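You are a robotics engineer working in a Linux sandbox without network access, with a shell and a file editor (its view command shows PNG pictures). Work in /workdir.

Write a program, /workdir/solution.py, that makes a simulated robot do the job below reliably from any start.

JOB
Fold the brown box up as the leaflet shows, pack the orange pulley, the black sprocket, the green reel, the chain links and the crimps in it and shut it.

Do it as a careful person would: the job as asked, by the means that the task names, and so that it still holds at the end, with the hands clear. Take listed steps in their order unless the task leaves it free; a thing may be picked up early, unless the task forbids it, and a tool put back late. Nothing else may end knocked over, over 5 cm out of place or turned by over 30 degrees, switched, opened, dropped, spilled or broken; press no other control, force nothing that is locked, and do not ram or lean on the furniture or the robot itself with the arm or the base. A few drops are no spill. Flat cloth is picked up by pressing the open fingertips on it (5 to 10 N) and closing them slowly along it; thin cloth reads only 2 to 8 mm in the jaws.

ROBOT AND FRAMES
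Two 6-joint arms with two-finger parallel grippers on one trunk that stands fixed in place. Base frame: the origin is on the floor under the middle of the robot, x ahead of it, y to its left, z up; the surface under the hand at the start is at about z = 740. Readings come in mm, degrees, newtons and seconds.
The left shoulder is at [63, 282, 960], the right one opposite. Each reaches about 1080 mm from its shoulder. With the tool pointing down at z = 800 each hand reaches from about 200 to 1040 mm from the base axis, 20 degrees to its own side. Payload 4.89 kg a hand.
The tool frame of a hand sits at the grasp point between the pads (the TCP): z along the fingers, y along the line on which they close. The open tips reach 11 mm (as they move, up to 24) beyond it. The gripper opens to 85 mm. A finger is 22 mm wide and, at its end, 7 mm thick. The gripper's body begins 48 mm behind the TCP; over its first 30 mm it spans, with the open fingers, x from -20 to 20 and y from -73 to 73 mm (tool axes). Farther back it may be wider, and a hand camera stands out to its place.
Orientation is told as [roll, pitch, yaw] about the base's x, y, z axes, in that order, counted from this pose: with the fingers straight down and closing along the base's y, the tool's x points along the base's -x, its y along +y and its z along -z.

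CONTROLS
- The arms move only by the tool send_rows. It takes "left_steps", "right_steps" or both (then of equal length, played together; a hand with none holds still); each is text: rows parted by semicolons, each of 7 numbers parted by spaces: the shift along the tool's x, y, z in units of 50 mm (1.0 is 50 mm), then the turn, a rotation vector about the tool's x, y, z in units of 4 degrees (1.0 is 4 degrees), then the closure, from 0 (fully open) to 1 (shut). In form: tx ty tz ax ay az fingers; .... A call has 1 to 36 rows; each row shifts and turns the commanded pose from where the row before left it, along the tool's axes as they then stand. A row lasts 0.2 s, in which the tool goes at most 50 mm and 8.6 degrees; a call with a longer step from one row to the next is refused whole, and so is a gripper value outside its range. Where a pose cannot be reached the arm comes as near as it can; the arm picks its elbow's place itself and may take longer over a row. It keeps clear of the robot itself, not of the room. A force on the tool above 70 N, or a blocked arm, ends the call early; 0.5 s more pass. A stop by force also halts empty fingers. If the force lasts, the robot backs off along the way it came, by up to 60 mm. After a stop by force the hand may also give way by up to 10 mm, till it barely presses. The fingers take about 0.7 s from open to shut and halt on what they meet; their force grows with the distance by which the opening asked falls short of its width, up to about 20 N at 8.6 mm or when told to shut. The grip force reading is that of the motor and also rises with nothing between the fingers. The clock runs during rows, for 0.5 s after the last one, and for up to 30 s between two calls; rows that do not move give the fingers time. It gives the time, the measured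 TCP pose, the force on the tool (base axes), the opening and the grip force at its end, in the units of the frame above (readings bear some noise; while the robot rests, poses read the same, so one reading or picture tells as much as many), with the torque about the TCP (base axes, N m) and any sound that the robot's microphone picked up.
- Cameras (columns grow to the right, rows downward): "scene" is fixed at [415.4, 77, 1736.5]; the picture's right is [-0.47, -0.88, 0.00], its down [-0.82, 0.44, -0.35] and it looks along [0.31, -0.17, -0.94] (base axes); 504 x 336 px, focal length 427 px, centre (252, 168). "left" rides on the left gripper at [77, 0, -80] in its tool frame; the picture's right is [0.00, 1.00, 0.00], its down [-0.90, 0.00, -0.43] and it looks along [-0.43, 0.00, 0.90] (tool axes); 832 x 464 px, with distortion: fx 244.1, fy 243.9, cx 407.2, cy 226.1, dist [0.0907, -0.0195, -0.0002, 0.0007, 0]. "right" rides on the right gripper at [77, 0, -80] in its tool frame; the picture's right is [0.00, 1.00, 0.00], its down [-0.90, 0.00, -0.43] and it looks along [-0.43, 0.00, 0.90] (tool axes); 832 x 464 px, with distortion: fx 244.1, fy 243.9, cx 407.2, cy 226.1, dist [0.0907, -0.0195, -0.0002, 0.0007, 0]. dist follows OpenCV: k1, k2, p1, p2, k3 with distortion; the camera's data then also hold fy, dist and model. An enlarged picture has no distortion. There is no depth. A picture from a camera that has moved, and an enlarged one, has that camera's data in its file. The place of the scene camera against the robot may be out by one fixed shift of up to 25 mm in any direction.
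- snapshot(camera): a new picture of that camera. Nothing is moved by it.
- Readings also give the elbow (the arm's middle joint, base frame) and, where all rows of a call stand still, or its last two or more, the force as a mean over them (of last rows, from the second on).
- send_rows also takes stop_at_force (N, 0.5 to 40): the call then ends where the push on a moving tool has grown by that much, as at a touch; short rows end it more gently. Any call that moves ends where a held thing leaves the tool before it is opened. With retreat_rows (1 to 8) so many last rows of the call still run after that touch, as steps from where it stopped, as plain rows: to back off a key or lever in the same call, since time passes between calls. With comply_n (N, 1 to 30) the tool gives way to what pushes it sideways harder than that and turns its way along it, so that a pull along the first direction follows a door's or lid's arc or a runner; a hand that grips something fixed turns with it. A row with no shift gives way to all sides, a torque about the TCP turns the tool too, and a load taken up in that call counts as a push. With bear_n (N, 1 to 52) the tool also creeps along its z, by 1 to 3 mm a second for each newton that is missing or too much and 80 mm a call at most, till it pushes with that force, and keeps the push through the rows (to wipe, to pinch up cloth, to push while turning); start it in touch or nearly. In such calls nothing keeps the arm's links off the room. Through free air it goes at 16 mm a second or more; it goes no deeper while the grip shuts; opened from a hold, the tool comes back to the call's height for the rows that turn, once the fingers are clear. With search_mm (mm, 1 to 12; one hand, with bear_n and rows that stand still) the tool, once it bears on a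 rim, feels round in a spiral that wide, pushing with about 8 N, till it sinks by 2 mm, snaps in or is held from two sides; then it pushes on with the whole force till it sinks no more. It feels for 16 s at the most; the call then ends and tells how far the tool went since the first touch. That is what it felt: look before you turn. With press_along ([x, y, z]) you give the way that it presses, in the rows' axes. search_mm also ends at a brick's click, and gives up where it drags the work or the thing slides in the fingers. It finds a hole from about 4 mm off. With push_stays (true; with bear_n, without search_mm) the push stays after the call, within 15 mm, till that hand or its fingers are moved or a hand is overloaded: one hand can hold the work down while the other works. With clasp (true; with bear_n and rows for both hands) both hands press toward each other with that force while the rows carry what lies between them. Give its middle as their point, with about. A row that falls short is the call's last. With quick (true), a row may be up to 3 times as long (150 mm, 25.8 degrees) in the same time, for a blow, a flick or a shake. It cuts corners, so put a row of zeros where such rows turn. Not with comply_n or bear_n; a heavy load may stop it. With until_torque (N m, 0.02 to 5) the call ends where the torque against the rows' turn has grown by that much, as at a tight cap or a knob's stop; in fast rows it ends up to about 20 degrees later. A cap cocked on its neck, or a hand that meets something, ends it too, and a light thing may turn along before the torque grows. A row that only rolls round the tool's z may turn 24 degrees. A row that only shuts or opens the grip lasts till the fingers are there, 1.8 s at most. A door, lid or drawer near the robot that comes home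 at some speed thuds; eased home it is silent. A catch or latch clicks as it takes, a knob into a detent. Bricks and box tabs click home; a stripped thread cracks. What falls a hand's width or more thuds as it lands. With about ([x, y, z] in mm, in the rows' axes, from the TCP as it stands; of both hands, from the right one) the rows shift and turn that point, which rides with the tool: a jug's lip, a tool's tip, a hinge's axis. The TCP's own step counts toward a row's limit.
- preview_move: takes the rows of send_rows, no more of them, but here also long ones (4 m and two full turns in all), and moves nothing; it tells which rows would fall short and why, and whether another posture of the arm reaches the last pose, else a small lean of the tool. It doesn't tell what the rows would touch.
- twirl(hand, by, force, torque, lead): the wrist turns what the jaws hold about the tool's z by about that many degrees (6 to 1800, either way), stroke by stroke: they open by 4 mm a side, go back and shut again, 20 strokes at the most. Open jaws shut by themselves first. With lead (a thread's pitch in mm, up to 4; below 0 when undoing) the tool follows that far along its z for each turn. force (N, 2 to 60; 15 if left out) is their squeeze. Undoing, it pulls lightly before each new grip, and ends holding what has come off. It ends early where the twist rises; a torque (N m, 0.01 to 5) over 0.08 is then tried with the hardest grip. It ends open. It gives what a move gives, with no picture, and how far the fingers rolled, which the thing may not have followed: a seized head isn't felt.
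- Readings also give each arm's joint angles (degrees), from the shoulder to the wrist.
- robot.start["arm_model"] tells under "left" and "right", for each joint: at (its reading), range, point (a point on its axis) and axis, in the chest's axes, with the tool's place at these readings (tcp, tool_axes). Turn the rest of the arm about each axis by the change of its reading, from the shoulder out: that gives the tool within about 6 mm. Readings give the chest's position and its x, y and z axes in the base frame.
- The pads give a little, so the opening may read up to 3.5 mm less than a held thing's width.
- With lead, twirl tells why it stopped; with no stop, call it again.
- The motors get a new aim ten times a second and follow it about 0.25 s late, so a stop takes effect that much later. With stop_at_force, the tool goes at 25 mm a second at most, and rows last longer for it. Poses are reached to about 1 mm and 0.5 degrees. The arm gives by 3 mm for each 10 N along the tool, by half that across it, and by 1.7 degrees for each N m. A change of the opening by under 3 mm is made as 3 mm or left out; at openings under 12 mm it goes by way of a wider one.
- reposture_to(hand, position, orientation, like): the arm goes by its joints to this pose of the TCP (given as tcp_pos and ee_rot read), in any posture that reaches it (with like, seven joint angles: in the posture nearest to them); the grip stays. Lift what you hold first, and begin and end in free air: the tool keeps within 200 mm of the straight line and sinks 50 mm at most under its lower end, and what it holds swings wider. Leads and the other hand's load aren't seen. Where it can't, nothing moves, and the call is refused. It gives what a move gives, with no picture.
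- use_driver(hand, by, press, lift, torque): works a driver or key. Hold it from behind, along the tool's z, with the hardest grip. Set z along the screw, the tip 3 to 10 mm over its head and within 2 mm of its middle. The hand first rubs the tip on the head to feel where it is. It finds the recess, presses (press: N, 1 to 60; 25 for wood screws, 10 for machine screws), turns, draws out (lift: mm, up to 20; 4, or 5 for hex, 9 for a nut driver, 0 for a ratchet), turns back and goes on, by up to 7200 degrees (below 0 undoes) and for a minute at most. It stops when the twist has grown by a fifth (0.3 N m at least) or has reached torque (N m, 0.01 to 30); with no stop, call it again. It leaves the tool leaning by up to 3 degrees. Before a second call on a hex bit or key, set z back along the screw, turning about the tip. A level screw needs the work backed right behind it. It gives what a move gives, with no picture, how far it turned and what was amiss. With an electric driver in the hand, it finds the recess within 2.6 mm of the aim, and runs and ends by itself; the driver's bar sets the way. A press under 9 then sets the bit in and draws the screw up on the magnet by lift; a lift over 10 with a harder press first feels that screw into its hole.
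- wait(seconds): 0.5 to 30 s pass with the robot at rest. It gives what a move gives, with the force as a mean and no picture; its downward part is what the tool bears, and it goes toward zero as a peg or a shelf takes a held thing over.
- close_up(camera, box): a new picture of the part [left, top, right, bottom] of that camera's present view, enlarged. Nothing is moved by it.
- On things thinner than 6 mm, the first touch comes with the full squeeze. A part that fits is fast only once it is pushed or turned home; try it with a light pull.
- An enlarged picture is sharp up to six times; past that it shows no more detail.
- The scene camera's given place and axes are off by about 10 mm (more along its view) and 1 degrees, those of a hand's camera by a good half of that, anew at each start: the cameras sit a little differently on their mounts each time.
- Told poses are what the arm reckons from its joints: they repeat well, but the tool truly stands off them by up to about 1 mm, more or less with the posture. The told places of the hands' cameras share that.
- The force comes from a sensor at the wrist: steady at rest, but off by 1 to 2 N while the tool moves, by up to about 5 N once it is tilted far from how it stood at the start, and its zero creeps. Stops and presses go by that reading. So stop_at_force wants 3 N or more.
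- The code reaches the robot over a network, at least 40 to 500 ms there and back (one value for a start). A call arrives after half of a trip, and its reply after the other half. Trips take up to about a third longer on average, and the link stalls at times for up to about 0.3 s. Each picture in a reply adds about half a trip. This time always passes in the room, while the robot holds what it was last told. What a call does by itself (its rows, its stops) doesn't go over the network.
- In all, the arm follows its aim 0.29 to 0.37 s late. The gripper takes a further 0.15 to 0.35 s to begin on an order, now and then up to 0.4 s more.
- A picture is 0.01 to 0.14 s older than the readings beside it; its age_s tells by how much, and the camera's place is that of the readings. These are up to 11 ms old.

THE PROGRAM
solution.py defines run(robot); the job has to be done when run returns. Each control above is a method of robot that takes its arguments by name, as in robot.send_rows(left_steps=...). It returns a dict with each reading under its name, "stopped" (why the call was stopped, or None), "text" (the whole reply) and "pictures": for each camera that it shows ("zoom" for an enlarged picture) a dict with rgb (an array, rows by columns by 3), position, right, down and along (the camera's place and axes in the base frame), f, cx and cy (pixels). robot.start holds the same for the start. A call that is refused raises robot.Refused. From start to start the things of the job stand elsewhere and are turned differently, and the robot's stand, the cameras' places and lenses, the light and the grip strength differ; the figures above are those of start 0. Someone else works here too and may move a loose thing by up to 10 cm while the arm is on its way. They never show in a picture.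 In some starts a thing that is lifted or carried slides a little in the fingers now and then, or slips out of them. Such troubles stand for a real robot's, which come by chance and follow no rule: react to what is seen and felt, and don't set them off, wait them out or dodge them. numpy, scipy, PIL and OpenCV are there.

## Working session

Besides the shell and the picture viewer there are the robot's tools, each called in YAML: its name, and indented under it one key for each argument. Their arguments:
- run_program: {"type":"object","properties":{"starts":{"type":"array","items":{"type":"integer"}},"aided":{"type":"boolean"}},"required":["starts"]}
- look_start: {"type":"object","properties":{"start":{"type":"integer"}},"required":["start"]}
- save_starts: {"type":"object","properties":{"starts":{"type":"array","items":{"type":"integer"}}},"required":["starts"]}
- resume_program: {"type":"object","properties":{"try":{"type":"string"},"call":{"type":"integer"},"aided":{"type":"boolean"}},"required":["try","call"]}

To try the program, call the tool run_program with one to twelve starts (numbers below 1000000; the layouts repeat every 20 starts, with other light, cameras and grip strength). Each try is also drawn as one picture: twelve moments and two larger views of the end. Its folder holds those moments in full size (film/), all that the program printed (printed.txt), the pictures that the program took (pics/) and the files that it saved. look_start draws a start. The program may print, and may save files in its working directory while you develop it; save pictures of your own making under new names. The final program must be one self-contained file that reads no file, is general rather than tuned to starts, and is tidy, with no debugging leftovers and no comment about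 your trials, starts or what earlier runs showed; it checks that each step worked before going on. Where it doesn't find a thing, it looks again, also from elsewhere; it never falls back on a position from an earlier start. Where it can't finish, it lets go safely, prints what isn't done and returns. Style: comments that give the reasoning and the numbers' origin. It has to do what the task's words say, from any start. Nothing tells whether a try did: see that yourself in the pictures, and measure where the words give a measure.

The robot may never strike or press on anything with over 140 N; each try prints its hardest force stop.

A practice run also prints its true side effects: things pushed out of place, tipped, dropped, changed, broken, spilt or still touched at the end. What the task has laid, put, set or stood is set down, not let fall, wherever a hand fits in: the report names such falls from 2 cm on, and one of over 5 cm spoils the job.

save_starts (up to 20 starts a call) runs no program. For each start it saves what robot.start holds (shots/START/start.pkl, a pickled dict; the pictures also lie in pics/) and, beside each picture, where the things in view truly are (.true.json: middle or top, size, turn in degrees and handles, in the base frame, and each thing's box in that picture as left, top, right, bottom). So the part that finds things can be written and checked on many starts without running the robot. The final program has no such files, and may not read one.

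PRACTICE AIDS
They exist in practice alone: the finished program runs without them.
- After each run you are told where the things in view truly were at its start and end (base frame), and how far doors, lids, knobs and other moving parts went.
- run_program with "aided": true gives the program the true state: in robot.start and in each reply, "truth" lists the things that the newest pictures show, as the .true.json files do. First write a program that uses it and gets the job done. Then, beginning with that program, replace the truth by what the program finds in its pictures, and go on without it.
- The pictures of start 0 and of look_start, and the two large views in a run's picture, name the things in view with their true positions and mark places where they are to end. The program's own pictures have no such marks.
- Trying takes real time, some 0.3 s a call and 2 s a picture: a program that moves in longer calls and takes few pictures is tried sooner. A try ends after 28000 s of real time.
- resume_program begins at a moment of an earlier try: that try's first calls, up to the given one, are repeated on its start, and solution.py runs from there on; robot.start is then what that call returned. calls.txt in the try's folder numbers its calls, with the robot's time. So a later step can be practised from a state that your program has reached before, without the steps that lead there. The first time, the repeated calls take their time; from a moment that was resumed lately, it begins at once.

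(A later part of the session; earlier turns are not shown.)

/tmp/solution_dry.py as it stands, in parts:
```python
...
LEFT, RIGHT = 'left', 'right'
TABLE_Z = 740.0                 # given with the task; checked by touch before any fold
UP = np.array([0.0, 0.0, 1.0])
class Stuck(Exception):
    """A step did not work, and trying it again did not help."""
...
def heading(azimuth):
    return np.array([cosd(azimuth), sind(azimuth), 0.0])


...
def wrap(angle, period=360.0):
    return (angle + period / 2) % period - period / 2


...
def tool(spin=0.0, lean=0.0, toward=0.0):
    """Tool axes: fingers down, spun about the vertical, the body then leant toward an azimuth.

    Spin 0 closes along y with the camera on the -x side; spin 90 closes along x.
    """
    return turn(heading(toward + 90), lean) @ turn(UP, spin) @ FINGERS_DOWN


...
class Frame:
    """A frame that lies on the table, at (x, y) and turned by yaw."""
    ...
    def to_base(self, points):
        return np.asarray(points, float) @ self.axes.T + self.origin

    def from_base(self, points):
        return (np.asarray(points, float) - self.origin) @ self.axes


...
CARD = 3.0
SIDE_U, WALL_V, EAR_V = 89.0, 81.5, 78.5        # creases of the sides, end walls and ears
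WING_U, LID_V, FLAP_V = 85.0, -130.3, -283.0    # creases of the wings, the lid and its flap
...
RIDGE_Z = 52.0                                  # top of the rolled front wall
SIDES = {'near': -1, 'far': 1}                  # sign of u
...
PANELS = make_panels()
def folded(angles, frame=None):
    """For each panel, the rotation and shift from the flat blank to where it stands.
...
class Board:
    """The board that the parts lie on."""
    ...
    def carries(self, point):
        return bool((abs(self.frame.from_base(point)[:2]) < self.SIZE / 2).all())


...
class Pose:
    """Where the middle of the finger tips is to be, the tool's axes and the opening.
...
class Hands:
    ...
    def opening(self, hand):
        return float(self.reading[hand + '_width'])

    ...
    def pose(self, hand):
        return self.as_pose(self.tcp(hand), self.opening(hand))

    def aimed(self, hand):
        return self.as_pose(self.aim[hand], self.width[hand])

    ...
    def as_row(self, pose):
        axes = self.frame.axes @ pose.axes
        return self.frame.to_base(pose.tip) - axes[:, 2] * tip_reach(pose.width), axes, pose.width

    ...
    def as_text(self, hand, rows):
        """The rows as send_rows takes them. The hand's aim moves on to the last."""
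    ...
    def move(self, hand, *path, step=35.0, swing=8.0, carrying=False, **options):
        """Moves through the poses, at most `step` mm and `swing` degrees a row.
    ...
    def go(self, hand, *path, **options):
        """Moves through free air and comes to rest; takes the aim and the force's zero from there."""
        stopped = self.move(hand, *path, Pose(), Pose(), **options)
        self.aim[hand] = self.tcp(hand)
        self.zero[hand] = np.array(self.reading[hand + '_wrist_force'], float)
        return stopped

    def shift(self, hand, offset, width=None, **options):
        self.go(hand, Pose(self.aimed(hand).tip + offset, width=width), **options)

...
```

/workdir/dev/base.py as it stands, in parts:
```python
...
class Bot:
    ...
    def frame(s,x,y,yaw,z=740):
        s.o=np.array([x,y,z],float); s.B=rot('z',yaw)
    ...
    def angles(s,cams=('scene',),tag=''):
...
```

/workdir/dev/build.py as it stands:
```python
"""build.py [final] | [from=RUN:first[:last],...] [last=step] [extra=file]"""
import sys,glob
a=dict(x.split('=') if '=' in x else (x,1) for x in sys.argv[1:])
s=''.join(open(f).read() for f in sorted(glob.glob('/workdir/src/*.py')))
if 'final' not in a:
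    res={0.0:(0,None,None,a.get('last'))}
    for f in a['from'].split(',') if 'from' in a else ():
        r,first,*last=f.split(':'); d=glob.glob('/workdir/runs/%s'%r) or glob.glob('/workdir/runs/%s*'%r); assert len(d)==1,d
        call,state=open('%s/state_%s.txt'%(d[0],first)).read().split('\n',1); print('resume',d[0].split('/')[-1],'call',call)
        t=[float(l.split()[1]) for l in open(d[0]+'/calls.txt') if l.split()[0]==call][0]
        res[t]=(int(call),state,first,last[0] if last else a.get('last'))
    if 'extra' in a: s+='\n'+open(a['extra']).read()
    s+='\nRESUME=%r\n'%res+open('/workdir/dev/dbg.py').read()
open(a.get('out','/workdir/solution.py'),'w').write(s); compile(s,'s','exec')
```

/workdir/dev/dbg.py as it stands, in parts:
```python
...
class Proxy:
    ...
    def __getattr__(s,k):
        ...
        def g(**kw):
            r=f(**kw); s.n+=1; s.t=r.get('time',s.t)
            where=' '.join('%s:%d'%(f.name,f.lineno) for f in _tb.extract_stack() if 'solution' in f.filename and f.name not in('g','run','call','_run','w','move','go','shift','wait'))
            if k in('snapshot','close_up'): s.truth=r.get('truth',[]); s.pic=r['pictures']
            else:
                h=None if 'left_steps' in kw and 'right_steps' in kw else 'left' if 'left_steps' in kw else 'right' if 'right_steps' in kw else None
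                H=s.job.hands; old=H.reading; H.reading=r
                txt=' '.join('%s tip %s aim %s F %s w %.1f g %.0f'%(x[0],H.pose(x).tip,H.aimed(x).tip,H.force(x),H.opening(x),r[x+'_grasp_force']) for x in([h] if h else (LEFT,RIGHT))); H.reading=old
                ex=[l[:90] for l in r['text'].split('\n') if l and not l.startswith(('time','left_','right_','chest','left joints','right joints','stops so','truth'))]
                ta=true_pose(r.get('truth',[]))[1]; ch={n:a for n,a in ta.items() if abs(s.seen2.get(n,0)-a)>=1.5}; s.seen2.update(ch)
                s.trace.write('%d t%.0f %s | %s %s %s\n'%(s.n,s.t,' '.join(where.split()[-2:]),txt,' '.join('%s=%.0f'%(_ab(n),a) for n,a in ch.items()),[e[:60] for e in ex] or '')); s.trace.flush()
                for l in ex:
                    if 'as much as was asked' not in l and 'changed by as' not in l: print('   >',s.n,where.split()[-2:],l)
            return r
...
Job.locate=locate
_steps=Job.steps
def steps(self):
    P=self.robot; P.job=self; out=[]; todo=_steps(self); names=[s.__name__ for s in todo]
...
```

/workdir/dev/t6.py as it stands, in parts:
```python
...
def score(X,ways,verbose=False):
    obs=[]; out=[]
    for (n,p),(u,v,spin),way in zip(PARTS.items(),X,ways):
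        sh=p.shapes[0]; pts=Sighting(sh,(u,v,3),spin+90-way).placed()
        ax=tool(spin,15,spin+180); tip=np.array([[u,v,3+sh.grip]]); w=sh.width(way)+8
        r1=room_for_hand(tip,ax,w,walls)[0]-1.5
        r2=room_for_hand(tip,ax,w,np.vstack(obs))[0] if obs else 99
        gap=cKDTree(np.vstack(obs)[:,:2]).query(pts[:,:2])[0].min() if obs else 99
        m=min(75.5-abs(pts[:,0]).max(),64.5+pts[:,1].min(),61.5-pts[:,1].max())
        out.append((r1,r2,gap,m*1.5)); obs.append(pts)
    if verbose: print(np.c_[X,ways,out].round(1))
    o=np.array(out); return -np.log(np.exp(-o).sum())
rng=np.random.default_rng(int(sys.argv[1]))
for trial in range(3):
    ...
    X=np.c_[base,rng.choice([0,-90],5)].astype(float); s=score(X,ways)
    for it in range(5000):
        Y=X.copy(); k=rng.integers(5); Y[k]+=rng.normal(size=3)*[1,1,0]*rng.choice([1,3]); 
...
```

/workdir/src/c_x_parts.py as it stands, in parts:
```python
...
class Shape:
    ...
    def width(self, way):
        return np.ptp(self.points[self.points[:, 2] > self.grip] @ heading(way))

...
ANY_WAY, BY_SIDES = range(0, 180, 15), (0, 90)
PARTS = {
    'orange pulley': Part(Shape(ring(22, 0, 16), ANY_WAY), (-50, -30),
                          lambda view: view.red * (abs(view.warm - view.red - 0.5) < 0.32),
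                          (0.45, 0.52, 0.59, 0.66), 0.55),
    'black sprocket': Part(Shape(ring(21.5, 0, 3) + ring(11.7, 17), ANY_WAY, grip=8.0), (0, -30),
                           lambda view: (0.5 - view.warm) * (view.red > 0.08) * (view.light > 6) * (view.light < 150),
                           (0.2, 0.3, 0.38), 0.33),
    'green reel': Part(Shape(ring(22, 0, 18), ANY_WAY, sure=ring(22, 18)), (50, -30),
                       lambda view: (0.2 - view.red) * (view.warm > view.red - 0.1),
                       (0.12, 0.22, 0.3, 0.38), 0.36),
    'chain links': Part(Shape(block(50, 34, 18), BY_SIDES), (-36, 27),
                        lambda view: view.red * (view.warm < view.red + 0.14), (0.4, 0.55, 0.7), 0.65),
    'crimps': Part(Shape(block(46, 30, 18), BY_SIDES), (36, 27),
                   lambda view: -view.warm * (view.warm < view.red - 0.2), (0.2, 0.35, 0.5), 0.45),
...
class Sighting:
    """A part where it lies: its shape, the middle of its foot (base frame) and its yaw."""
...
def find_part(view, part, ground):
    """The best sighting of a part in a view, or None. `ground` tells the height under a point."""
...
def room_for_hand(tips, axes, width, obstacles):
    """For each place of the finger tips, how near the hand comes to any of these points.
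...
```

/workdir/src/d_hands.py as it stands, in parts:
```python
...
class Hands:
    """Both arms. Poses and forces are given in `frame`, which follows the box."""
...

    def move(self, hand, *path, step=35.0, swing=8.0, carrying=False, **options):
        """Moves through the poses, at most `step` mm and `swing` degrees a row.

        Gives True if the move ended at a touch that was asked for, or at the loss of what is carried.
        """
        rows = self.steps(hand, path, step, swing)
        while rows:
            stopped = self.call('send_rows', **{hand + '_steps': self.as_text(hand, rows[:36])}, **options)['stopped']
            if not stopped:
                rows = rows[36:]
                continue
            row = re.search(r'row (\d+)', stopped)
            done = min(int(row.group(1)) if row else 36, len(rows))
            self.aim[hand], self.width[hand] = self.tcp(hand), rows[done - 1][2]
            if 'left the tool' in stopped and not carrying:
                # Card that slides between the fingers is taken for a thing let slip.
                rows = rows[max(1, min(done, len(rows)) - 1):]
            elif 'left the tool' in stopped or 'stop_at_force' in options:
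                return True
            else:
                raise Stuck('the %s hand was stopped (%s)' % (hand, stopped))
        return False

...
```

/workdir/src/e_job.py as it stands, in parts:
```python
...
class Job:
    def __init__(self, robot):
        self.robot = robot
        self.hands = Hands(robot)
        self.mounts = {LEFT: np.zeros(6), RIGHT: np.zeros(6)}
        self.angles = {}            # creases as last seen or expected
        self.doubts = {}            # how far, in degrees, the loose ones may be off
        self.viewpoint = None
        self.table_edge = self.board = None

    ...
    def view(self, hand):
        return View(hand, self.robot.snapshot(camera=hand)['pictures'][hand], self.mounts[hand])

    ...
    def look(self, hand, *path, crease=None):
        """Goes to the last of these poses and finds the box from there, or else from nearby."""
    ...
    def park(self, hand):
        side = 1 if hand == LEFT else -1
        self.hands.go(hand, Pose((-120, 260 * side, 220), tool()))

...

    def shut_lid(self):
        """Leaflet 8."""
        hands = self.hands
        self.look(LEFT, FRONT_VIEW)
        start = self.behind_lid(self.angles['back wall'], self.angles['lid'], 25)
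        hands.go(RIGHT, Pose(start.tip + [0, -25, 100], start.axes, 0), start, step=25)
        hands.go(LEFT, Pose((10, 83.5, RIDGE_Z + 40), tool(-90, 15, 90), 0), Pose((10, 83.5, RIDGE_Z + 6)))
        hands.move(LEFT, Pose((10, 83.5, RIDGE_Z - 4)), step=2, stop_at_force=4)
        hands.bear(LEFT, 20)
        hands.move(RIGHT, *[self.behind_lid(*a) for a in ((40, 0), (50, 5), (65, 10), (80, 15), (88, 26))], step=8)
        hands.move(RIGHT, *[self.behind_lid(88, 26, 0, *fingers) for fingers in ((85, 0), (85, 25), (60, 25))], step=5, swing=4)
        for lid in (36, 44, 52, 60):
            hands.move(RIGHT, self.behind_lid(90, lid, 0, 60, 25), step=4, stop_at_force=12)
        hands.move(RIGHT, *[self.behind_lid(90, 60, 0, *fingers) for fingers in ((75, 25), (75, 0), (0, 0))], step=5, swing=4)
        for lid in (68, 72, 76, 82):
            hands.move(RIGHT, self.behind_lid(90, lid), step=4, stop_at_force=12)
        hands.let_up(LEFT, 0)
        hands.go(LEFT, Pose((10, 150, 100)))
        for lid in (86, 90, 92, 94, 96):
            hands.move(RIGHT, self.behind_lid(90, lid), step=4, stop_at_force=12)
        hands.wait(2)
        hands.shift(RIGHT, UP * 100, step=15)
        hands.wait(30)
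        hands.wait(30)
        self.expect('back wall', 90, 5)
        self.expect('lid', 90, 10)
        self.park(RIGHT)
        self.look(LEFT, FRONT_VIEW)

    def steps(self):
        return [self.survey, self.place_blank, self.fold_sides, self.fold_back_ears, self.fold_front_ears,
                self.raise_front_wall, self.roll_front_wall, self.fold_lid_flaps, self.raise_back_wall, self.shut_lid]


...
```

```bash
cd /workdir; python3 - <<'E'
p='src/e_job.py'; s=open(p).read()
s=s.replace('''        self.viewpoint = None
''','''        self.sightings = {}         # the parts, where they were last seen
''')
s=s.replace('''    def shut_lid(self):
''','''    # ------------------------------------------------------------ packing

    def ground(self, point):
        """The height of what lies under a point."""
        if (abs(self.hands.frame.from_base(point)[:2]) < (SIDE_U, WALL_V)).all():
            return TABLE_Z + CARD
        return TABLE_Z + Board.HEIGHT * self.board.carries(point)

    def see_parts(self, view):
        """Notes the parts that show in a view; gives their names."""
        seen = {name: find_part(view, part, self.ground) for name, part in PARTS.items()}
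        seen = {name: sighting for name, sighting in seen.items() if sighting}
        self.sightings.update(seen)
        return set(seen)

    def check_box(self):
        """Looks into the box; gives the names of the parts that lie clear of the lid's flaps in it."""
        fit = self.look(LEFT, Pose((45, 0, 125), leaning(0), 60))
        return {name for name in self.see_parts(fit.outlines[0].view)
                if margin(self.hands.frame.from_base(self.sightings[name].placed())) > 0}

    def seek(self, name):
        """Looks for a part over the board, and then all round the board and the box."""
        hands = self.hands
        board = hands.frame.from_base(self.board.frame.origin)
        for tip, spin in ((board + (30, 0, 150), 0), (board + (20, -110, 200), -20), (board + (-90, 0, 200), 0),
                          (board + (40, 110, 200), 0), ((45, 0, 125), 0), ((70, 60, 230), -45), ((-50, -30, 250), -70)):
            hands.go(LEFT, Pose(tip, leaning(spin), 60))
            if name in self.see_parts(self.view(LEFT)):
                return
        raise Stuck('the %s cannot be found' % name)

    def surroundings(self, name):
        """Points on the box's upright edges, and point sets of the other parts, in the box's frame."""
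        card = np.vstack([PANELS[panel].edge @ rotation.T + shift for panel, (rotation, shift) in folded(self.angles).items()])
        others = [self.hands.frame.from_base(s.placed()) for other, s in self.sightings.items() if other != name]
        return card[card[:, 2] > 10], others

    def choose_slot(self, name, way, lean):
        """Where to set a part down that is held along `way`: its own slot, or the nearest with room.

        Gives what speaks against that place, in mm of detour, and the hand's pose.
        """
        shape, (card, others) = self.sightings[name].shape, self.surroundings(name)
        others = [points for points in others if margin(points) > -40]
        obstacles = np.vstack([card[card[:, 1] > LID_V], *others])
        offsets = np.mgrid[-100:101:4, -80:81:4].reshape(2, -1).T
        best = (np.inf, None)
        for spin in range(-90, 46, 15):
            feet = np.c_[offsets + PARTS[name].slot, np.full(len(offsets), CARD)]
            outlines = Sighting(shape, (0, 0, 0), spin + 90 - way).placed() + feet[:, None]
            room = np.min([margin(outlines) + 2] + [gap(outlines, points) for points in others], axis=0)
            feet, room = feet[room > 2], room[room > 2]
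            room = np.minimum(room, room_for_hand(feet + UP * shape.grip, leaning(spin, lean), shape.width(way) + 8, obstacles))
            costs = np.linalg.norm(feet[:, :2] - PARTS[name].slot, axis=1) + cramp(room) + abs(spin + 20) / 30
            if len(costs) and costs.min() < best[0]:
                best = costs.min(), Pose(feet[costs.argmin()] + UP * shape.grip, leaning(spin, lean))
        return best

    def choose_grip(self, name):
        """How to take a part so that there is room for the hand both there and in the box.

        Gives the hand's pose, the part's own azimuth that the jaws close along, and the lean.
        """
        hands, sighting = self.hands, self.sightings[name]
        card, others = self.surroundings(name)
        shape, tip = sighting.shape, hands.frame.from_base(sighting.foot + UP * sighting.shape.grip)
        for lean in (15, 30):       # leaning more, the arm reaches 60 mm farther
            grips, slots = [], {}
            for way in shape.ways:
                spin = wrap(sighting.yaw - hands.frame.pose[2] + way - 70, 180) - 20
                grip = Pose(tip, leaning(spin, lean), shape.width(way) + 14)
                room = room_for_hand(tip[None], grip.axes, grip.width, np.vstack([card, *others]))[0]
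                kind = round(shape.width(way))
                if kind not in slots:
                    slots[kind] = self.choose_slot(name, way, lean)[0]
                grips.append((cramp(room) + slots[kind] + abs(spin + 10) / 10, way, grip))
            for cost, way, grip in sorted(grips, key=lambda grip: grip[0]):
                if np.isfinite(cost) and hands.reaches(LEFT, aloft(grip), grip):
                    return grip, way, lean
        return None

    def pick(self, name):
        """Takes a part up with the left hand; gives how it is held, or None if that went wrong."""
        hands = self.hands
        for _ in range(4):
            choice = self.choose_grip(name)
            if not choice:
                raise Stuck('there is no room to take the %s' % name)
            grip, way, lean = choice
            arrived = np.linalg.norm(hands.aimed(LEFT).tip - aloft(grip).tip) < 8 and angle_between(hands.aimed(LEFT), grip) < 20
            if arrived:
                break
            # A last look from right above it: it may have been moved while the arm was on its way.
            hands.go(LEFT, Pose([*grip.tip[:2], CARRY_Z + 25], grip.axes, grip.width), aloft(grip))
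            if name not in self.see_parts(self.view(LEFT)):
                return None
        else:
            return None
        hands.go(LEFT, aloft(grip))
        if hands.move(LEFT, grip, step=5, stop_at_force=5):
            if hands.pose(LEFT).tip[2] > grip.tip[2] + 7:
                hands.go(LEFT, aloft(grip), step=15)
                return None
            hands.shift(LEFT, UP * 2)
        asked = grip.width - 24     # 10 mm short of the part's width gives the full grip
        hands.move(LEFT, *[Pose(width=asked)] * 6)
        held = hands.opening(LEFT) > asked + 3
        if held and not hands.move(LEFT, Pose(aloft(grip).tip), step=12, carrying=True):
            return way, lean
        self.let_go()
        return None

    def let_go(self):
        """Opens the left hand a little and takes it straight up."""
        hands = self.hands
        hands.width[LEFT] = hands.opening(LEFT)
        hands.move(LEFT, *[Pose(width=min(85, hands.width[LEFT] + 10))] * 5)
        hands.go(LEFT, aloft(hands.aimed(LEFT)), step=15)

    def set_down(self, name, way, lean):
        """Carries the part to the box and lowers it till it touches; True if it was let go on the base."""
        hands = self.hands
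        for _ in range(3):
            slot = self.choose_slot(name, way, lean)[1]
            if not slot or hands.move(LEFT, aloft(slot), Pose(), Pose(), step=20, swing=6, carrying=True):
                break
            if hands.opening(LEFT) < hands.width[LEFT] + 3:
                break
            self.look(LEFT)
            hands.go(LEFT, aloft(slot), step=15)
            hands.move(LEFT, Pose(slot.tip + UP * 12), step=5, stop_at_force=5, carrying=True) or hands.move(
                LEFT, Pose(slot.tip - UP * 4), step=1.5, stop_at_force=4, carrying=True)
            if hands.opening(LEFT) < hands.width[LEFT] + 3:
                break
            # Stopped much higher up, it stands on a wall or on another part.
            if hands.pose(LEFT).tip[2] < slot.tip[2] + 12:
                self.let_go()
                return True
            hands.go(LEFT, aloft(slot), step=15)
            self.check_box()
        self.let_go()
        return False

    def pack(self):
        """Packs the parts in the order of the task. One that slips is sought and taken again."""
        self.park(RIGHT)
        placed = set()
        for _ in range(3 * len(PARTS)):
            placed &= self.check_box()
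            name = next((name for name in PARTS if name not in placed), None)
            if not name:
                return
            self.seek(name)
            hold = self.pick(name)
            if hold and self.set_down(name, *hold):
                placed.add(name)
        raise Stuck('the %s does not get into the box' % name)

    def shut_lid(self):
''')
s=s.replace("self.raise_back_wall, self.shut_lid]","self.raise_back_wall, self.pack,\n                self.shut_lid]")
open(p,'w').write(s)

p='src/c_x_parts.py'; s=open(p).read()
s=s.replace("(-50, -30),","(48, -28),").replace("(0, -30),","(-49, -23),").replace("(50, -30),","(-1, -26),").replace("(-36, 27),","(28, 30),").replace("(36, 27),","(-29, 32),")
s+='''

def margin(points):
    """How far an outline keeps within the part of the base that the lid's wings and flap leave free."""
    u, v = points[..., 0], points[..., 1]
    return np.minimum(75.5 - abs(u), 63 - abs(v + 1.5)).min(axis=-1)


def gap(outlines, other):
    """The clear distance between convex outlines and another one; below zero where they overlap."""
    directions = np.array([heading(a) for a in range(0, 360, 15)]).T
    return ((other @ directions).min(axis=0) - (outlines @ directions).max(axis=-2)).max(axis=-1)


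def cramp(room):
    """What tight room is worth in mm of detour: 5 mm cover the errors of camera and arm."""
    return np.where(room > 0.5, 12 * np.maximum(0, 5 - room), np.inf)


def leaning(spin, lean=15):
    """Tool axes that close level, with the hand leant toward its camera for more reach."""
    return tool(spin, lean, spin + 180)


def angle_between(pose, other):
    return np.degrees(Rotation.from_matrix(pose.axes.T @ other.axes).magnitude())


CARRY_Z = RIDGE_Z + 22          # of the finger tips: what they hold then passes 10 mm over the walls


def aloft(pose):
    return Pose([*pose.tip[:2], CARRY_Z], pose.axes, pose.width)
'''
open(p,'w').write(s)
E
cat > dev/exp051.py <<'E'
def _pics(self):
    h=self.hands; P=self.robot
    def prev(*path):
        aim,w=h.aim[LEFT],h.width[LEFT]
        t=h.as_text(LEFT,[h.as_row(p) for p in path]); h.aim[LEFT],h.width[LEFT]=aim,w
        r=P.r.preview_move(left_steps=t); print({k:v for k,v in r.items() if k not in('truth','pictures')})
    prev(Pose((0,0,80),leaning(0),40),Pose((0,0,8),leaning(0),40))
    prev(Pose((200,0,80),leaning(0),40),Pose((200,0,8),leaning(0),40))
    prev(Pose((135,0,8),leaning(0),40),Pose((135,0,280),leaning(0),40))
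_pics.__name__='shut_lid'
Job.shut_lid=_pics
E
python3 dev/build.py from=049_start2:shut_lid extra=dev/exp051.py
```

```text
resume 049_start2 call 228
```

resume_program:
  try: "049_start2"
  call: 228
  aided: true

```text
start 2: the program ran to its end; ended at 630 s after 4 calls; force stops 0; side effects: none; picture: runs/051_start2/film.png
truly, at the start (base frame, mm): brown box middle [828.0, -193.0, 741.0], turned -176.0 degrees; orange pulley middle [765.0, 170.0, 758.0], turned -90.0 degrees; brown box inside top [828.0, -194.0, 743.0], turned -176.0 degrees; black sprocket middle [805.0, 90.0, 758.0], turned -90.0 degrees; green reel middle [850.0, 170.0, 759.0], turned -90.0 degrees; chain links middle [895.0, 90.0, 759.0], turned -90.0 degrees; crimps middle [940.0, 170.0, 759.0], turned -90.0 degrees; brown box right back ear middle [723.0, -306.0, 741.0], turned to 0.0 degrees (shut 90.0, open 0.0); brown box right side middle [715.0, -201.0, 741.0], turned to 0.0 degrees (shut 90.0, open 0.0); brown box right lid wing middle [742.0, -409.0, 741.0], turned to 0.0 degrees (shut 90.0, open 0.0); brown box right front ear middle [707.0, -94.0, 741.0], turned to -0.0 degrees (shut 90.0, open 0.0); brown box back wall middle [836.0, -298.0, 741.0], turned to -0.0 degrees (shut 90.0, open 0.0); brown box lid middle [844.0, -398.0, 741.0], turned to 0.0 degrees (shut 90.0, open 0.0); brown box front wall middle [820.0, -87.0, 741.0], turned to -0.0 degrees (shut 90.0, open 0.0); brown box wall top middle [817.0, -60.0, 741.0], turned to -0.0 degrees (shut 90.0, open 0.0); brown box inner wall middle [815.0, -33.0, 741.0], turned to 0.0 degrees (shut 90.0, open 0.0)
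truly, at the end (base frame, mm): brown box middle [734.0, -101.0, 741.0], turned -178.0 degrees; orange pulley middle [765.0, 170.0, 758.0], turned -90.0 degrees; brown box inside top [734.0, -103.0, 743.0], turned -178.0 degrees; black sprocket middle [805.0, 90.0, 758.0], turned -90.0 degrees; green reel middle [850.0, 170.0, 759.0], turned -90.0 degrees; chain links middle [895.0, 90.0, 759.0], turned -90.0 degrees; crimps middle [940.0, 170.0, 759.0], turned -90.0 degrees; brown box lid flap middle [739.0, -308.0, 901.0], turned to 84.7 degrees (shut 90.0, open 0.0); brown box lid middle [738.0, -270.0, 831.0], turned to 4.8 degrees (shut 90.0, open 0.0); brown box right lid wing middle [646.0, -262.0, 844.0], turned to 65.1 degrees (shut 90.0, open 0.0); brown box wall top middle [732.0, -23.0, 790.0], turned to 85.5 degrees (shut 90.0, open 0.0); brown box front wall middle [732.0, -19.0, 766.0], turned to 89.4 degrees (shut 90.0, open 0.0); brown box inner wall middle [732.0, -26.0, 766.0], turned to 93.6 degrees (shut 90.0, open 0.0); brown box left lid wing middle [824.0, -256.0, 845.0], turned to 86.6 degrees (shut 90.0, open 0.0); brown box back wall middle [737.0, -200.0, 758.0], turned to 42.7 degrees (shut 90.0, open 0.0); brown box right back ear middle [673.0, -179.0, 766.0], turned to 93.1 degrees (shut 90.0, open 0.0)
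truly, parts that move: brown box right back ear turns from 90 (shut) to 0 (open) degrees: 0 at the start, 0 to 93.1 on the way, 93.1 at the end; brown box right side turns from 90 (shut) to 0 (open) degrees: 0 at the start, 0 to 0 on the way, 0 at the end; brown box right lid wing turns from 90 (shut) to 0 (open) degrees: 0 at the start, 0 to 65.1 on the way, 65.1 at the end; brown box right front ear turns from 90 (shut) to 0 (open) degrees: -0 at the start, -0 to -0 on the way, -0 at the end; brown box back wall turns from 90 (shut) to 0 (open) degrees: -0 at the start, -0 to 42.7 on the way, 42.7 at the end; brown box lid turns from 90 (shut) to 0 (open) degrees: 0 at the start, 0 to 4.8 on the way, 4.8 at the end; brown box front wall turns from 90 (shut) to 0 (open) degrees: -0 at the start, -0 to 89.4 on the way, 89.4 at the end; brown box wall top turns from 90 (shut) to 0 (open) degrees: -0 at the start, -0 to 85.5 on the way, 85.5 at the end
der); short by 34.0 mm and 12.0 degrees; no clear posture reaches the last pose from here)', 'left hand would fall short': 'row 1, 2 (row 1: joint 3 at its end (1 is at the shoulder); short by 34.0 mm and 12.0 degrees; no clear posture reaches the last pose from here)'}
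{'stopped': None, 'text': 'left hand would fall short: row 2 (row 2: joint 3 at its end (1 is at the shoulder); short by 101.0 mm and 0.0 degrees; no clear posture reaches the last pose from here; it does with the tool turned by [1.0, -30.0, 0.0] degrees about the base axes)', 'left hand would fall short': 'row 2 (row 2: joint 3 at its end (1 is at the shoulder); short by 101.0 mm and 0.0 degrees; no clear posture reaches the last pose from here; it does with the tool turned by [1.0, -30.0, 0.0] degrees about the base axes)'}
The box is folded, packed and shut.
  229 end [ 733.8 -100.1    1.4] err [-0.2  1.2  0. ] flap 89/85 lid 4/5 nw 66/65 ridge 82/86 fw 90/89 iw 97/94 fw 89/87 bw 43/43 nbe 86/93
calls 229 t 0 cpu 0
```

```bash
cd /workdir; head -3 runs/051_start2/printed.txt | cut -c1-400
```

```text
== shut_lid call 228 t 0
{'stopped': None, 'text': 'every row is in reach', 'every row is in reach': ''}
{'stopped': None, 'text': 'left hand would fall short: row 1, 2 (row 1: joint 3 at its end (1 is at the shoulder); short by 34.0 mm and 12.0 degrees; no clear posture reaches the last pose from here)', 'left hand would fall short': 'row 1, 2 (row 1: joint 3 at its end (1 is at the shoulder); short by 34.0 mm and 12.0 degrees; no clear posture reaches the last pose from here)'}
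```

```bash
cd /workdir; python3 - <<'E'
p='src/d_hands.py'; s=open(p).read()
s=s.replace('''    def move(self, hand, *path,''','''    def reaches(self, hand, *path):
        aim, width = self.aim[hand], self.width[hand]
        text = self.as_text(hand, [self.as_row(pose) for pose in path])
        self.aim[hand], self.width[hand] = aim, width
        return 'fall short' not in self.robot.preview_move(**{hand + '_steps': text})['text']

    def move(self, hand, *path,''')
open(p,'w').write(s)
p='src/e_job.py'; s=open(p).read()
a=s.index('    def pick(self, name):'); b=s.index('    def pack(self):')
s=s[:a]+'''    def approach(self, name):
        """Brings the hand over a part and looks again, since it may have been moved meanwhile."""
        hands = self.hands
        for _ in range(4):
            grip, way, lean = self.choose_grip(name)
            here = hands.aimed(LEFT)
            if np.linalg.norm(here.tip - aloft(grip).tip) < 8 and angle_between(here, grip) < 20:
                hands.go(LEFT, aloft(grip))
                return grip, way, lean
            hands.go(LEFT, aloft(grip))
            if name not in self.see_parts(self.view(LEFT)):
                break
        return None

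    def holding(self):
        """The jaws are asked to shut 10 mm farther than the part allows."""
        return self.hands.opening(LEFT) > self.hands.width[LEFT] + 3

    def take(self, grip):
        """Goes down round a part and lifts it; True if it came along."""
        hands = self.hands
        if hands.move(LEFT, grip, step=5, stop_at_force=5):
            if hands.pose(LEFT).tip[2] > grip.tip[2] + 7:       # on top of something
                hands.go(LEFT, aloft(grip), step=15)
                return False
            hands.shift(LEFT, UP * 2)
        hands.move(LEFT, *[Pose(width=grip.width - SPARE_OPENING - 10)] * 6)
        if self.holding() and not hands.move(LEFT, Pose(aloft(grip).tip), step=12, carrying=True):
            return True
        self.let_go()
        return False

    def let_go(self):
        """Opens the left hand a little and takes it straight up."""
        hands = self.hands
        hands.width[LEFT] = hands.opening(LEFT)
        hands.move(LEFT, *[Pose(width=min(85, hands.width[LEFT] + 10))] * 5)
        hands.go(LEFT, aloft(hands.aimed(LEFT)), step=15)

    def lower(self, place):
        """Lowers the held part till it touches; True if that is about at the place's height."""
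        hands = self.hands
        hands.go(LEFT, Pose(aloft(place).tip, place.axes), step=20, swing=6)
        if not hands.move(LEFT, Pose(place.tip + UP * 8), step=5, stop_at_force=5, carrying=True):
            hands.move(LEFT, Pose(place.tip - UP * 3), step=1.5, stop_at_force=4, carrying=True)
        # It may have slid a little in the fingers; much higher, it is on a wall or another part.
        return self.holding() and hands.pose(LEFT).tip[2] < place.tip[2] + 12

    def transfer(self, name):
        """Takes a part into the box with the left hand; True if it was set down on the base."""
        hands, choice = self.hands, self.approach(name)
        if not choice or not self.take(choice[0]):
            return False
        (grip, way, lean), frame = choice, hands.frame
        for _ in range(3):
            slot = self.choose_slot(name, way, lean)[1]
            if not slot or hands.move(LEFT, aloft(slot), step=20, swing=6, carrying=True):
                break
            self.look(LEFT)
            if self.holding() and self.lower(slot):
                self.let_go()
                return True
            hands.go(LEFT, aloft(slot), step=15)
            if not self.holding():
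                break
            self.check_box()
        if self.holding():      # it goes back to where it came from
            self.lower(Pose(hands.frame.from_base(frame.to_base(grip.tip)), hands.frame.axes.T @ frame.axes @ grip.axes))
        self.let_go()
        return False

'''+s[b:]
s=s.replace('''            hold = self.pick(name)
            if hold and self.set_down(name, *hold):
''','''            if self.transfer(name):
''')
s=s.replace('''                    return grip, way, lean
        return None

    def approach''','''                    return grip, way, lean
        raise Stuck('there is no room to take the %s' % name)

    def approach''')
s=s.replace("shape.width(way) + 14)","shape.width(way) + SPARE_OPENING)")
s=s.replace("Pose((45, 0, 125), leaning(0), 60))\n        return","Pose((45, 0, 125), leaning(0)))\n        return")
open(p,'w').write(s)
p='src/c_x_parts.py'; s=open(p).read()
s=s.replace("CARRY_Z = RIDGE","SPARE_OPENING = 14.0            # over a part's width, on the way down round it\nCARRY_Z = RIDGE")
open(p,'w').write(s)
p='dev/dbg.py'; s=open(p).read()
s=s.replace("            r=f(**kw); s.n+=1;","            if k=='preview_move': return f(**kw)\n            r=f(**kw); s.n+=1;")
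s=s.replace("_steps=Job.steps\n",'''_see=Job.see_parts
def see_parts(self,view):
    P=self.robot; seen=_see(self,view); T={t['name']:t for t in P.truth}; out=[]
    for n in PARTS:
        if n in seen:
            s=self.sightings[n]; t=T.get(n); f=self.hands.frame.from_base(s.foot)
            out.append('%s%s(%.0f,%.0f,%.0f)%s'%(n.split()[-1][:4],'' if s.shape is PARTS[n].shapes[0] else ' TIPPED',*f,'' if not t else ' e%.1f'%np.linalg.norm(s.foot[:2]-t['centre'][:2])+(' y%.0f'%wrap(s.yaw-t['yaw'],180) if s.shape.ways is not ANY_WAY else '')))
    print('    %d'%P.n,*out)
    if not P.log or P.log[-1]['n']!=P.n: P.log.append(dict(n=P.n,hand=LEFT,pic=P.pic[LEFT],truth=P.truth,mounts=dict(self.mounts),frame=self.hands.frame.pose.copy(),angles=dict(self.angles),doubts={}))
    return seen
Job.see_parts=see_parts
_steps=Job.steps
''')
open(p,'w').write(s)
E
cp runs/049_start2/state_shut_lid.txt runs/049_start2/state_pack.txt; python3 dev/build.py from=049_start2:pack:shut_lid; cat > dev/t7.py <<'E'
import glob,time,sys
for f in sorted(glob.glob('/workdir/src/*.py')): exec(open(f).read())
np.set_printoptions(precision=1,suppress=True)
j=Job.__new__(Job); j.hands=Hands.__new__(Hands); j.hands.frame=Frame(734,-100,1.4); j.hands.reaches=lambda *a:True
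j.angles={'front wall':89.5,'ridge':85,'inner wall':94,'back wall':43,'lid':4,'flap':85,'near wing':65,'far wing':87}
for n in SIDES: j.angles.update({n+' side':89,n+' front ear':90,n+' back ear':93 if n=='far' else 87})
j.sightings={n:Sighting(PARTS[n].shapes[0],(x,y,750),0 if i<3 else -90) for i,(n,(x,y)) in enumerate(zip(PARTS,((765,170),(805,90),(850,170),(895,90),(940,170))))}
sp=lambda p:np.degrees(np.arctan2(-p.axes[0,1],p.axes[1,1])).round()
for n in PARTS:
    t=time.time(); g,way,lean=j.choose_grip(n); c,s=j.choose_slot(n,way,lean)
    print(n,g.tip,sp(g),g.width.round(),way,lean,'->',s.tip,sp(s),round(c,1),round(time.time()-t,1))
    j.sightings[n]=Sighting(PARTS[n].shapes[0],j.hands.frame.to_base([*s.tip[:2],3]),sp(s)+90-way+1.4)
E
python3 dev/t7.py
```

```text
resume 049_start2 call 228
orange pulley [ 37.6 269.2  15. ] -16.0 58.0 75 15 -> [ 48. -28.   8.] -15.0 0.2 0.3
black sprocket [ 75.6 188.2  18. ] -16.0 37.0 75 15 -> [-49. -23.  11.] -0.0 0.7 0.6
green reel [122.6 267.1  15. ] -16.0 58.0 75 15 -> [ -1. -26.   8.] -15.0 6.2 0.6
chain links [165.6 186.   15. ] -1.0 64.0 0 15 -> [24. 30.  8.] -90.0 6.3 1.2
crimps [212.5 264.9  15. ] -91.0 44.0 90 15 -> [-33.  28.   8.] 15.0 15.9 1.8
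```

```bash
cd /workdir; python3 - <<'E'
s=open('dev/t6.py').read()
s=s.replace("gap=cKDTree(np.vstack(obs)[:,:2]).query(pts[:,:2])[0].min() if obs else 99","g=min(gap(pts,o) for o in obs) if obs else 99").replace("(r1,r2,gap,m*1.5)","(r1+1,r2,g,m+2)")
s=s.replace("range(3):","range(5):").replace("range(5000)","range(2500)").replace("it/4000","it/2000")
open('dev/t6.py','w').write(s)
E
for i in 1 2; do OMP_NUM_THREADS=1 python3 dev/t6.py $i > /tmp/o$i & done; wait; cat /tmp/o[1-2] | awk '/^S/{p=$2>4.5} p'
```

```text
(no output)
```

```bash
cd /workdir; cat /tmp/o[1-2] | grep S;  cat /tmp/o[1-2] | awk '/^S/{p=$2>3.2} p'
```

```text
S 3.33
S 1.6
S 2.37
S -1.2
S 2.33
S 1.71
S 2.38
S -0.06
S 3.59
S -0.51
S 3.33
[[ 46.9 -13.2 -15.   90.   22.5  99.   99.    8.6]
 [-51.1 -31.2   0.   90.    5.1  65.5  55.8   4.9]
 [  0.1 -35.4  15.   90.   14.   15.5   7.6   9.1]
 [ 23.2  36.2 -90.    0.    5.8  18.4  10.5  10.3]
 [-30.5  18.8   0.   90.    5.    4.9   5.7  24. ]]
S 3.59
[[ 49.1 -38.9 -45.   90.    5.7  99.   99.    5.6]
 [ -2.2 -31.4 -60.   90.   18.    7.4   8.   13.6]
 [-48.4 -11.1   0.   90.    8.7  14.9   6.7   7.1]
 [-21.2  35.9 -90.    0.    7.   16.4   8.   10.6]
 [ 37.2  19.1   0.   90.    4.9   4.8  10.4  17.3]]
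```

```bash
cd /workdir; python3 - <<'E'
s=open('dev/t6.py').read(); s=s[:s.index('rng=np.random')]
s+='''
rng=np.random.default_rng(0)
for ways,X in (([90]*5,[(48,-28,-45),(-49,-21,0),(0,-25,30),(28,30,-90),(-29,32,-90)]),([90,90,90,0,90],[(48,-28,-15),(-49,-21,0),(0,-28,0),(26,36,-90),(-36,32,-90)]),([90]*5,[(0,-35,0),(-49,-21,0),(48,-21,0),(28,33,-90),(-29,33,-90)]),([90]*5,[(0,-35,0),(49,-24,0),(-48,-19,0),(28,33,-90),(-26,33,-90)])):
    X=np.array(X,float); s=score(X,ways)
    for it in range(1500):
        Y=X.copy(); k=rng.integers(5); Y[k,:2]+=rng.integers(-1,2,2)
        if k<3 and rng.random()<.2: Y[k,2]=np.clip(Y[k,2]+rng.choice([-15,15]),-90,30)
        t=score(Y,ways)
        if t>s-0.1*rng.random()*(1-it/1000): X,s=Y,t
    print('S',round(s,2)); score(X,ways,True)
'''
open('dev/t6.py','w').write(s)
E
python3 dev/t6.py
```

```text
S 5.26
[[ 48.  -24.    0.   90.   12.1  99.   99.    7.5]
 [-49.  -22.    0.   90.    9.   64.6  53.5   7. ]
 [ -1.  -37.   15.   90.   14.3   9.8   6.7   7.5]
 [ 28.   31.  -90.   90.    8.5  23.7   8.    7.5]
 [-30.   31.  -90.   90.    8.4   9.    8.5   9.5]]
S 2.31
[[ 49.  -27.  -15.   90.   10.2  99.   99.    6.5]
 [-48.  -28.    0.   90.    7.9  64.6  53.5   8. ]
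 [  0.  -14.   15.   90.   14.1  13.1   6.5  30.5]
 [ 25.   36.  -90.    0.    4.   19.1  11.   10.5]
 [-35.   31.  -90.   90.    3.7   3.    7.7   9.5]]
S 5.1
[[ -1.  -37.   15.   90.   14.3  99.   99.    7.5]
 [-49.  -21.    0.   90.    9.   16.2   7.    7. ]
 [ 49.  -26.    0.   90.   10.1  13.2   7.1   6.5]
 [ 28.   30.  -90.   90.    8.6  24.7   9.    8.5]
 [-30.   32.  -90.   90.    8.3   9.    8.5   8.5]]
S 4.09
[[ -2.  -37.   15.   90.   14.7  99.   99.    7.5]
 [ 48.  -26.    0.   90.   20.4  14.    7.6   8. ]
 [-49.  -15.    0.   90.    5.4  16.    7.7   6.5]
 [ 29.   30.  -90.   90.    7.6  24.4   9.5   8.5]
 [-27.   35.  -90.   90.    7.8   7.    5.9   5.5]]
```

```bash
cd /workdir; sed -i 's/(48, -28),/(48, -24),/; s/(-49, -23),/(-49, -22),/; s/(-1, -26),/(-1, -37),/; s/(28, 30),/(28, 31),/; s/(-29, 32),/(-30, 31),/' src/c_x_parts.py; python3 dev/t7.py; python3 dev/build.py from=049_start2:pack:shut_lid
```

```text
orange pulley [ 37.6 269.2  15. ] -16.0 58.0 75 15 -> [ 48. -24.   8.] -15.0 0.2 0.3
black sprocket [ 75.6 188.2  18. ] -16.0 37.0 75 15 -> [-49. -22.  11.] -0.0 0.7 0.5
green reel [122.6 267.1  15. ] -16.0 58.0 75 15 -> [ -1. -37.   8.] -30.0 0.3 0.4
chain links [165.6 186.   15. ] -1.0 64.0 0 15 -> [24. 31.  8.] -90.0 6.3 1.3
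crimps [212.5 264.9  15. ] -1.0 60.0 0 15 -> [-30.  27.   8.] 30.0 25.1 1.5
resume 049_start2 call 228
```

```bash
cd /workdir; python3 - <<'E'
p='src/e_job.py'; s=open(p).read()
s=s.replace("grips.append((cramp(room) + slots[kind] + abs(spin + 10) / 10, way, grip))","# A narrow grip leaves more choice in the box for the parts that follow.\n                grips.append((cramp(room) + slots[kind] + grip.width / 2 + abs(spin + 10) / 20, way, grip))")
open(p,'w').write(s)
E
python3 dev/t7.py; python3 dev/build.py from=049_start2:pack:shut_lid
```

```text
orange pulley [ 37.6 269.2  15. ] -16.0 58.0 75 15 -> [ 48. -24.   8.] -15.0 0.2 0.3
black sprocket [ 75.6 188.2  18. ] -16.0 37.0 75 15 -> [-49. -22.  11.] -0.0 0.7 0.5
green reel [122.6 267.1  15. ] -16.0 58.0 75 15 -> [ -1. -37.   8.] -30.0 0.3 0.5
chain links [165.6 186.   15. ] -91.0 48.0 90 15 -> [28. 31.  8.] -90.0 2.3 1.3
crimps [212.5 264.9  15. ] -91.0 44.0 90 15 -> [-30.  31.   8.] 30.0 1.7 1.6
resume 049_start2 call 228
```

resume_program:
  try: "049_start2"
  call: 228
  aided: true

```text
start 2: the program ran to its end; ended at 979 s after 140 calls; force stops 0; side effects: none; picture: runs/052_start2/film.png
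truly, at the start (base frame, mm): brown box middle [828.0, -193.0, 741.0], turned -176.0 degrees; orange pulley middle [765.0, 170.0, 758.0], turned -90.0 degrees; brown box inside top [828.0, -194.0, 743.0], turned -176.0 degrees; black sprocket middle [805.0, 90.0, 758.0], turned -90.0 degrees; green reel middle [850.0, 170.0, 759.0], turned -90.0 degrees; chain links middle [895.0, 90.0, 759.0], turned -90.0 degrees; crimps middle [940.0, 170.0, 759.0], turned -90.0 degrees; brown box right back ear middle [723.0, -306.0, 741.0], turned to 0.0 degrees (shut 90.0, open 0.0); brown box right side middle [715.0, -201.0, 741.0], turned to 0.0 degrees (shut 90.0, open 0.0); brown box right lid wing middle [742.0, -409.0, 741.0], turned to 0.0 degrees (shut 90.0, open 0.0); brown box right front ear middle [707.0, -94.0, 741.0], turned to -0.0 degrees (shut 90.0, open 0.0); brown box back wall middle [836.0, -298.0, 741.0], turned to -0.0 degrees (shut 90.0, open 0.0); brown box lid middle [844.0, -398.0, 741.0], turned to 0.0 degrees (shut 90.0, open 0.0); brown box front wall middle [820.0, -87.0, 741.0], turned to -0.0 degrees (shut 90.0, open 0.0); brown box wall top middle [817.0, -60.0, 741.0], turned to -0.0 degrees (shut 90.0, open 0.0); brown box inner wall middle [815.0, -33.0, 741.0], turned to 0.0 degrees (shut 90.0, open 0.0)
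truly, at the end (base frame, mm): brown box wall top middle [733.0, -23.0, 790.0], turned to 85.4 degrees (shut 90.0, open 0.0); brown box front wall middle [733.0, -19.0, 766.0], turned to 89.4 degrees (shut 90.0, open 0.0); brown box inner wall middle [733.0, -26.0, 766.0], turned to 93.7 degrees (shut 90.0, open 0.0); brown box lid middle [735.0, -106.0, 786.0], turned to 92.0 degrees (shut 90.0, open 0.0); brown box right lid wing middle [650.0, -106.0, 768.0], turned to 87.8 degrees (shut 90.0, open 0.0); brown box left lid wing middle [820.0, -101.0, 768.0], turned to 87.8 degrees (shut 90.0, open 0.0); brown box right side middle [646.0, -104.0, 766.0], turned to 89.6 degrees (shut 90.0, open 0.0); brown box left side middle [824.0, -99.0, 766.0], turned to 89.6 degrees (shut 90.0, open 0.0); goods board middle [850.0, 130.0, 745.0], turned -90.0 degrees; brown box back wall middle [737.0, -183.0, 766.0], turned to 90.5 degrees (shut 90.0, open 0.0); box leaflet middle [1075.0, -184.0, 885.0], turned -89.0 degrees
truly, parts that move: brown box right back ear turns from 90 (shut) to 0 (open) degrees: 0 at the start, 0 to 93.1 on the way, 92.9 at the end; brown box right side turns from 90 (shut) to 0 (open) degrees: 0 at the start, 0 to 89.6 on the way, 89.6 at the end; brown box right lid wing turns from 90 (shut) to 0 (open) degrees: 0 at the start, 0 to 87.8 on the way, 87.8 at the end; brown box right front ear turns from 90 (shut) to 0 (open) degrees: -0 at the start, -0 to 89.6 on the way, 89.6 at the end; brown box back wall turns from 90 (shut) to 0 (open) degrees: -0 at the start, -0 to 90.6 on the way, 90.5 at the end; brown box lid turns from 90 (shut) to 0 (open) degrees: 0 at the start, 0 to 92 on the way, 92 at the end; brown box front wall turns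 from 90 (shut) to 0 (open) degrees: -0 at the start, -0 to 89.9 on the way, 89.4 at the end; brown box wall top turns from 90 (shut) to 0 (open) degrees: -0 at the start, -0 to 85.5 on the way, 85.4 at the end
rim(214,265,10) e0.9 y0
  300 l (69, 0) [ 733.6 -101.5    1.9] err [-0.4 -0.3  0.5] nbe 86/93
  307 l (135, 0) [ 733.2 -101.6    1.6] err [-0.8 -0.3  0.1] 
    307 pull(48,-25,3) e0.9 spro(-50,-23,3) e1.2 reel(-1,-37,3) e0.6 link(28,34,3) e0.7 y-1
    309 crim(215,266,10) e0.8 y-2
    311 crim(214,265,10) e0.7 y-0
  318 l (127, 0) [ 733.4 -102.2    1.7] err [-0.6 -1.   0.4] nfe 90/90 nbe 86/93
  325 l (136, 0) [ 733.5 -101.4    1.6] err [-0.5 -0.1  0.1] 
    325 pull(48,-25,3) e0.8 spro(-50,-23,3) e0.7 reel(-1,-37,3) e0.6 link(28,33,3) e0.4 y0 crim(-30,31,3) e1.0 y-1
== shut_lid call 325 t 844
  327 l (181, 0) [ 733.3 -100.2    1.4] err [-0.7  0.9  0.1] 
   > 351 ['shut_lid:1401'] stopped in row 4 (right hand): the held thing left the tool; the commanded pose is now the
  357 l (204, 0) [734.  -99.9   1.1] err [-1.   1.6 -0.4] flap 89/88 lid 90/92 nw 66/88 bw 90/90
The box is folded, packed and shut.
  358 end [734.  -99.9   1.1] err [-1.   1.6 -0.4] nw 66/88
calls 358 t 977.8 cpu 17
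```

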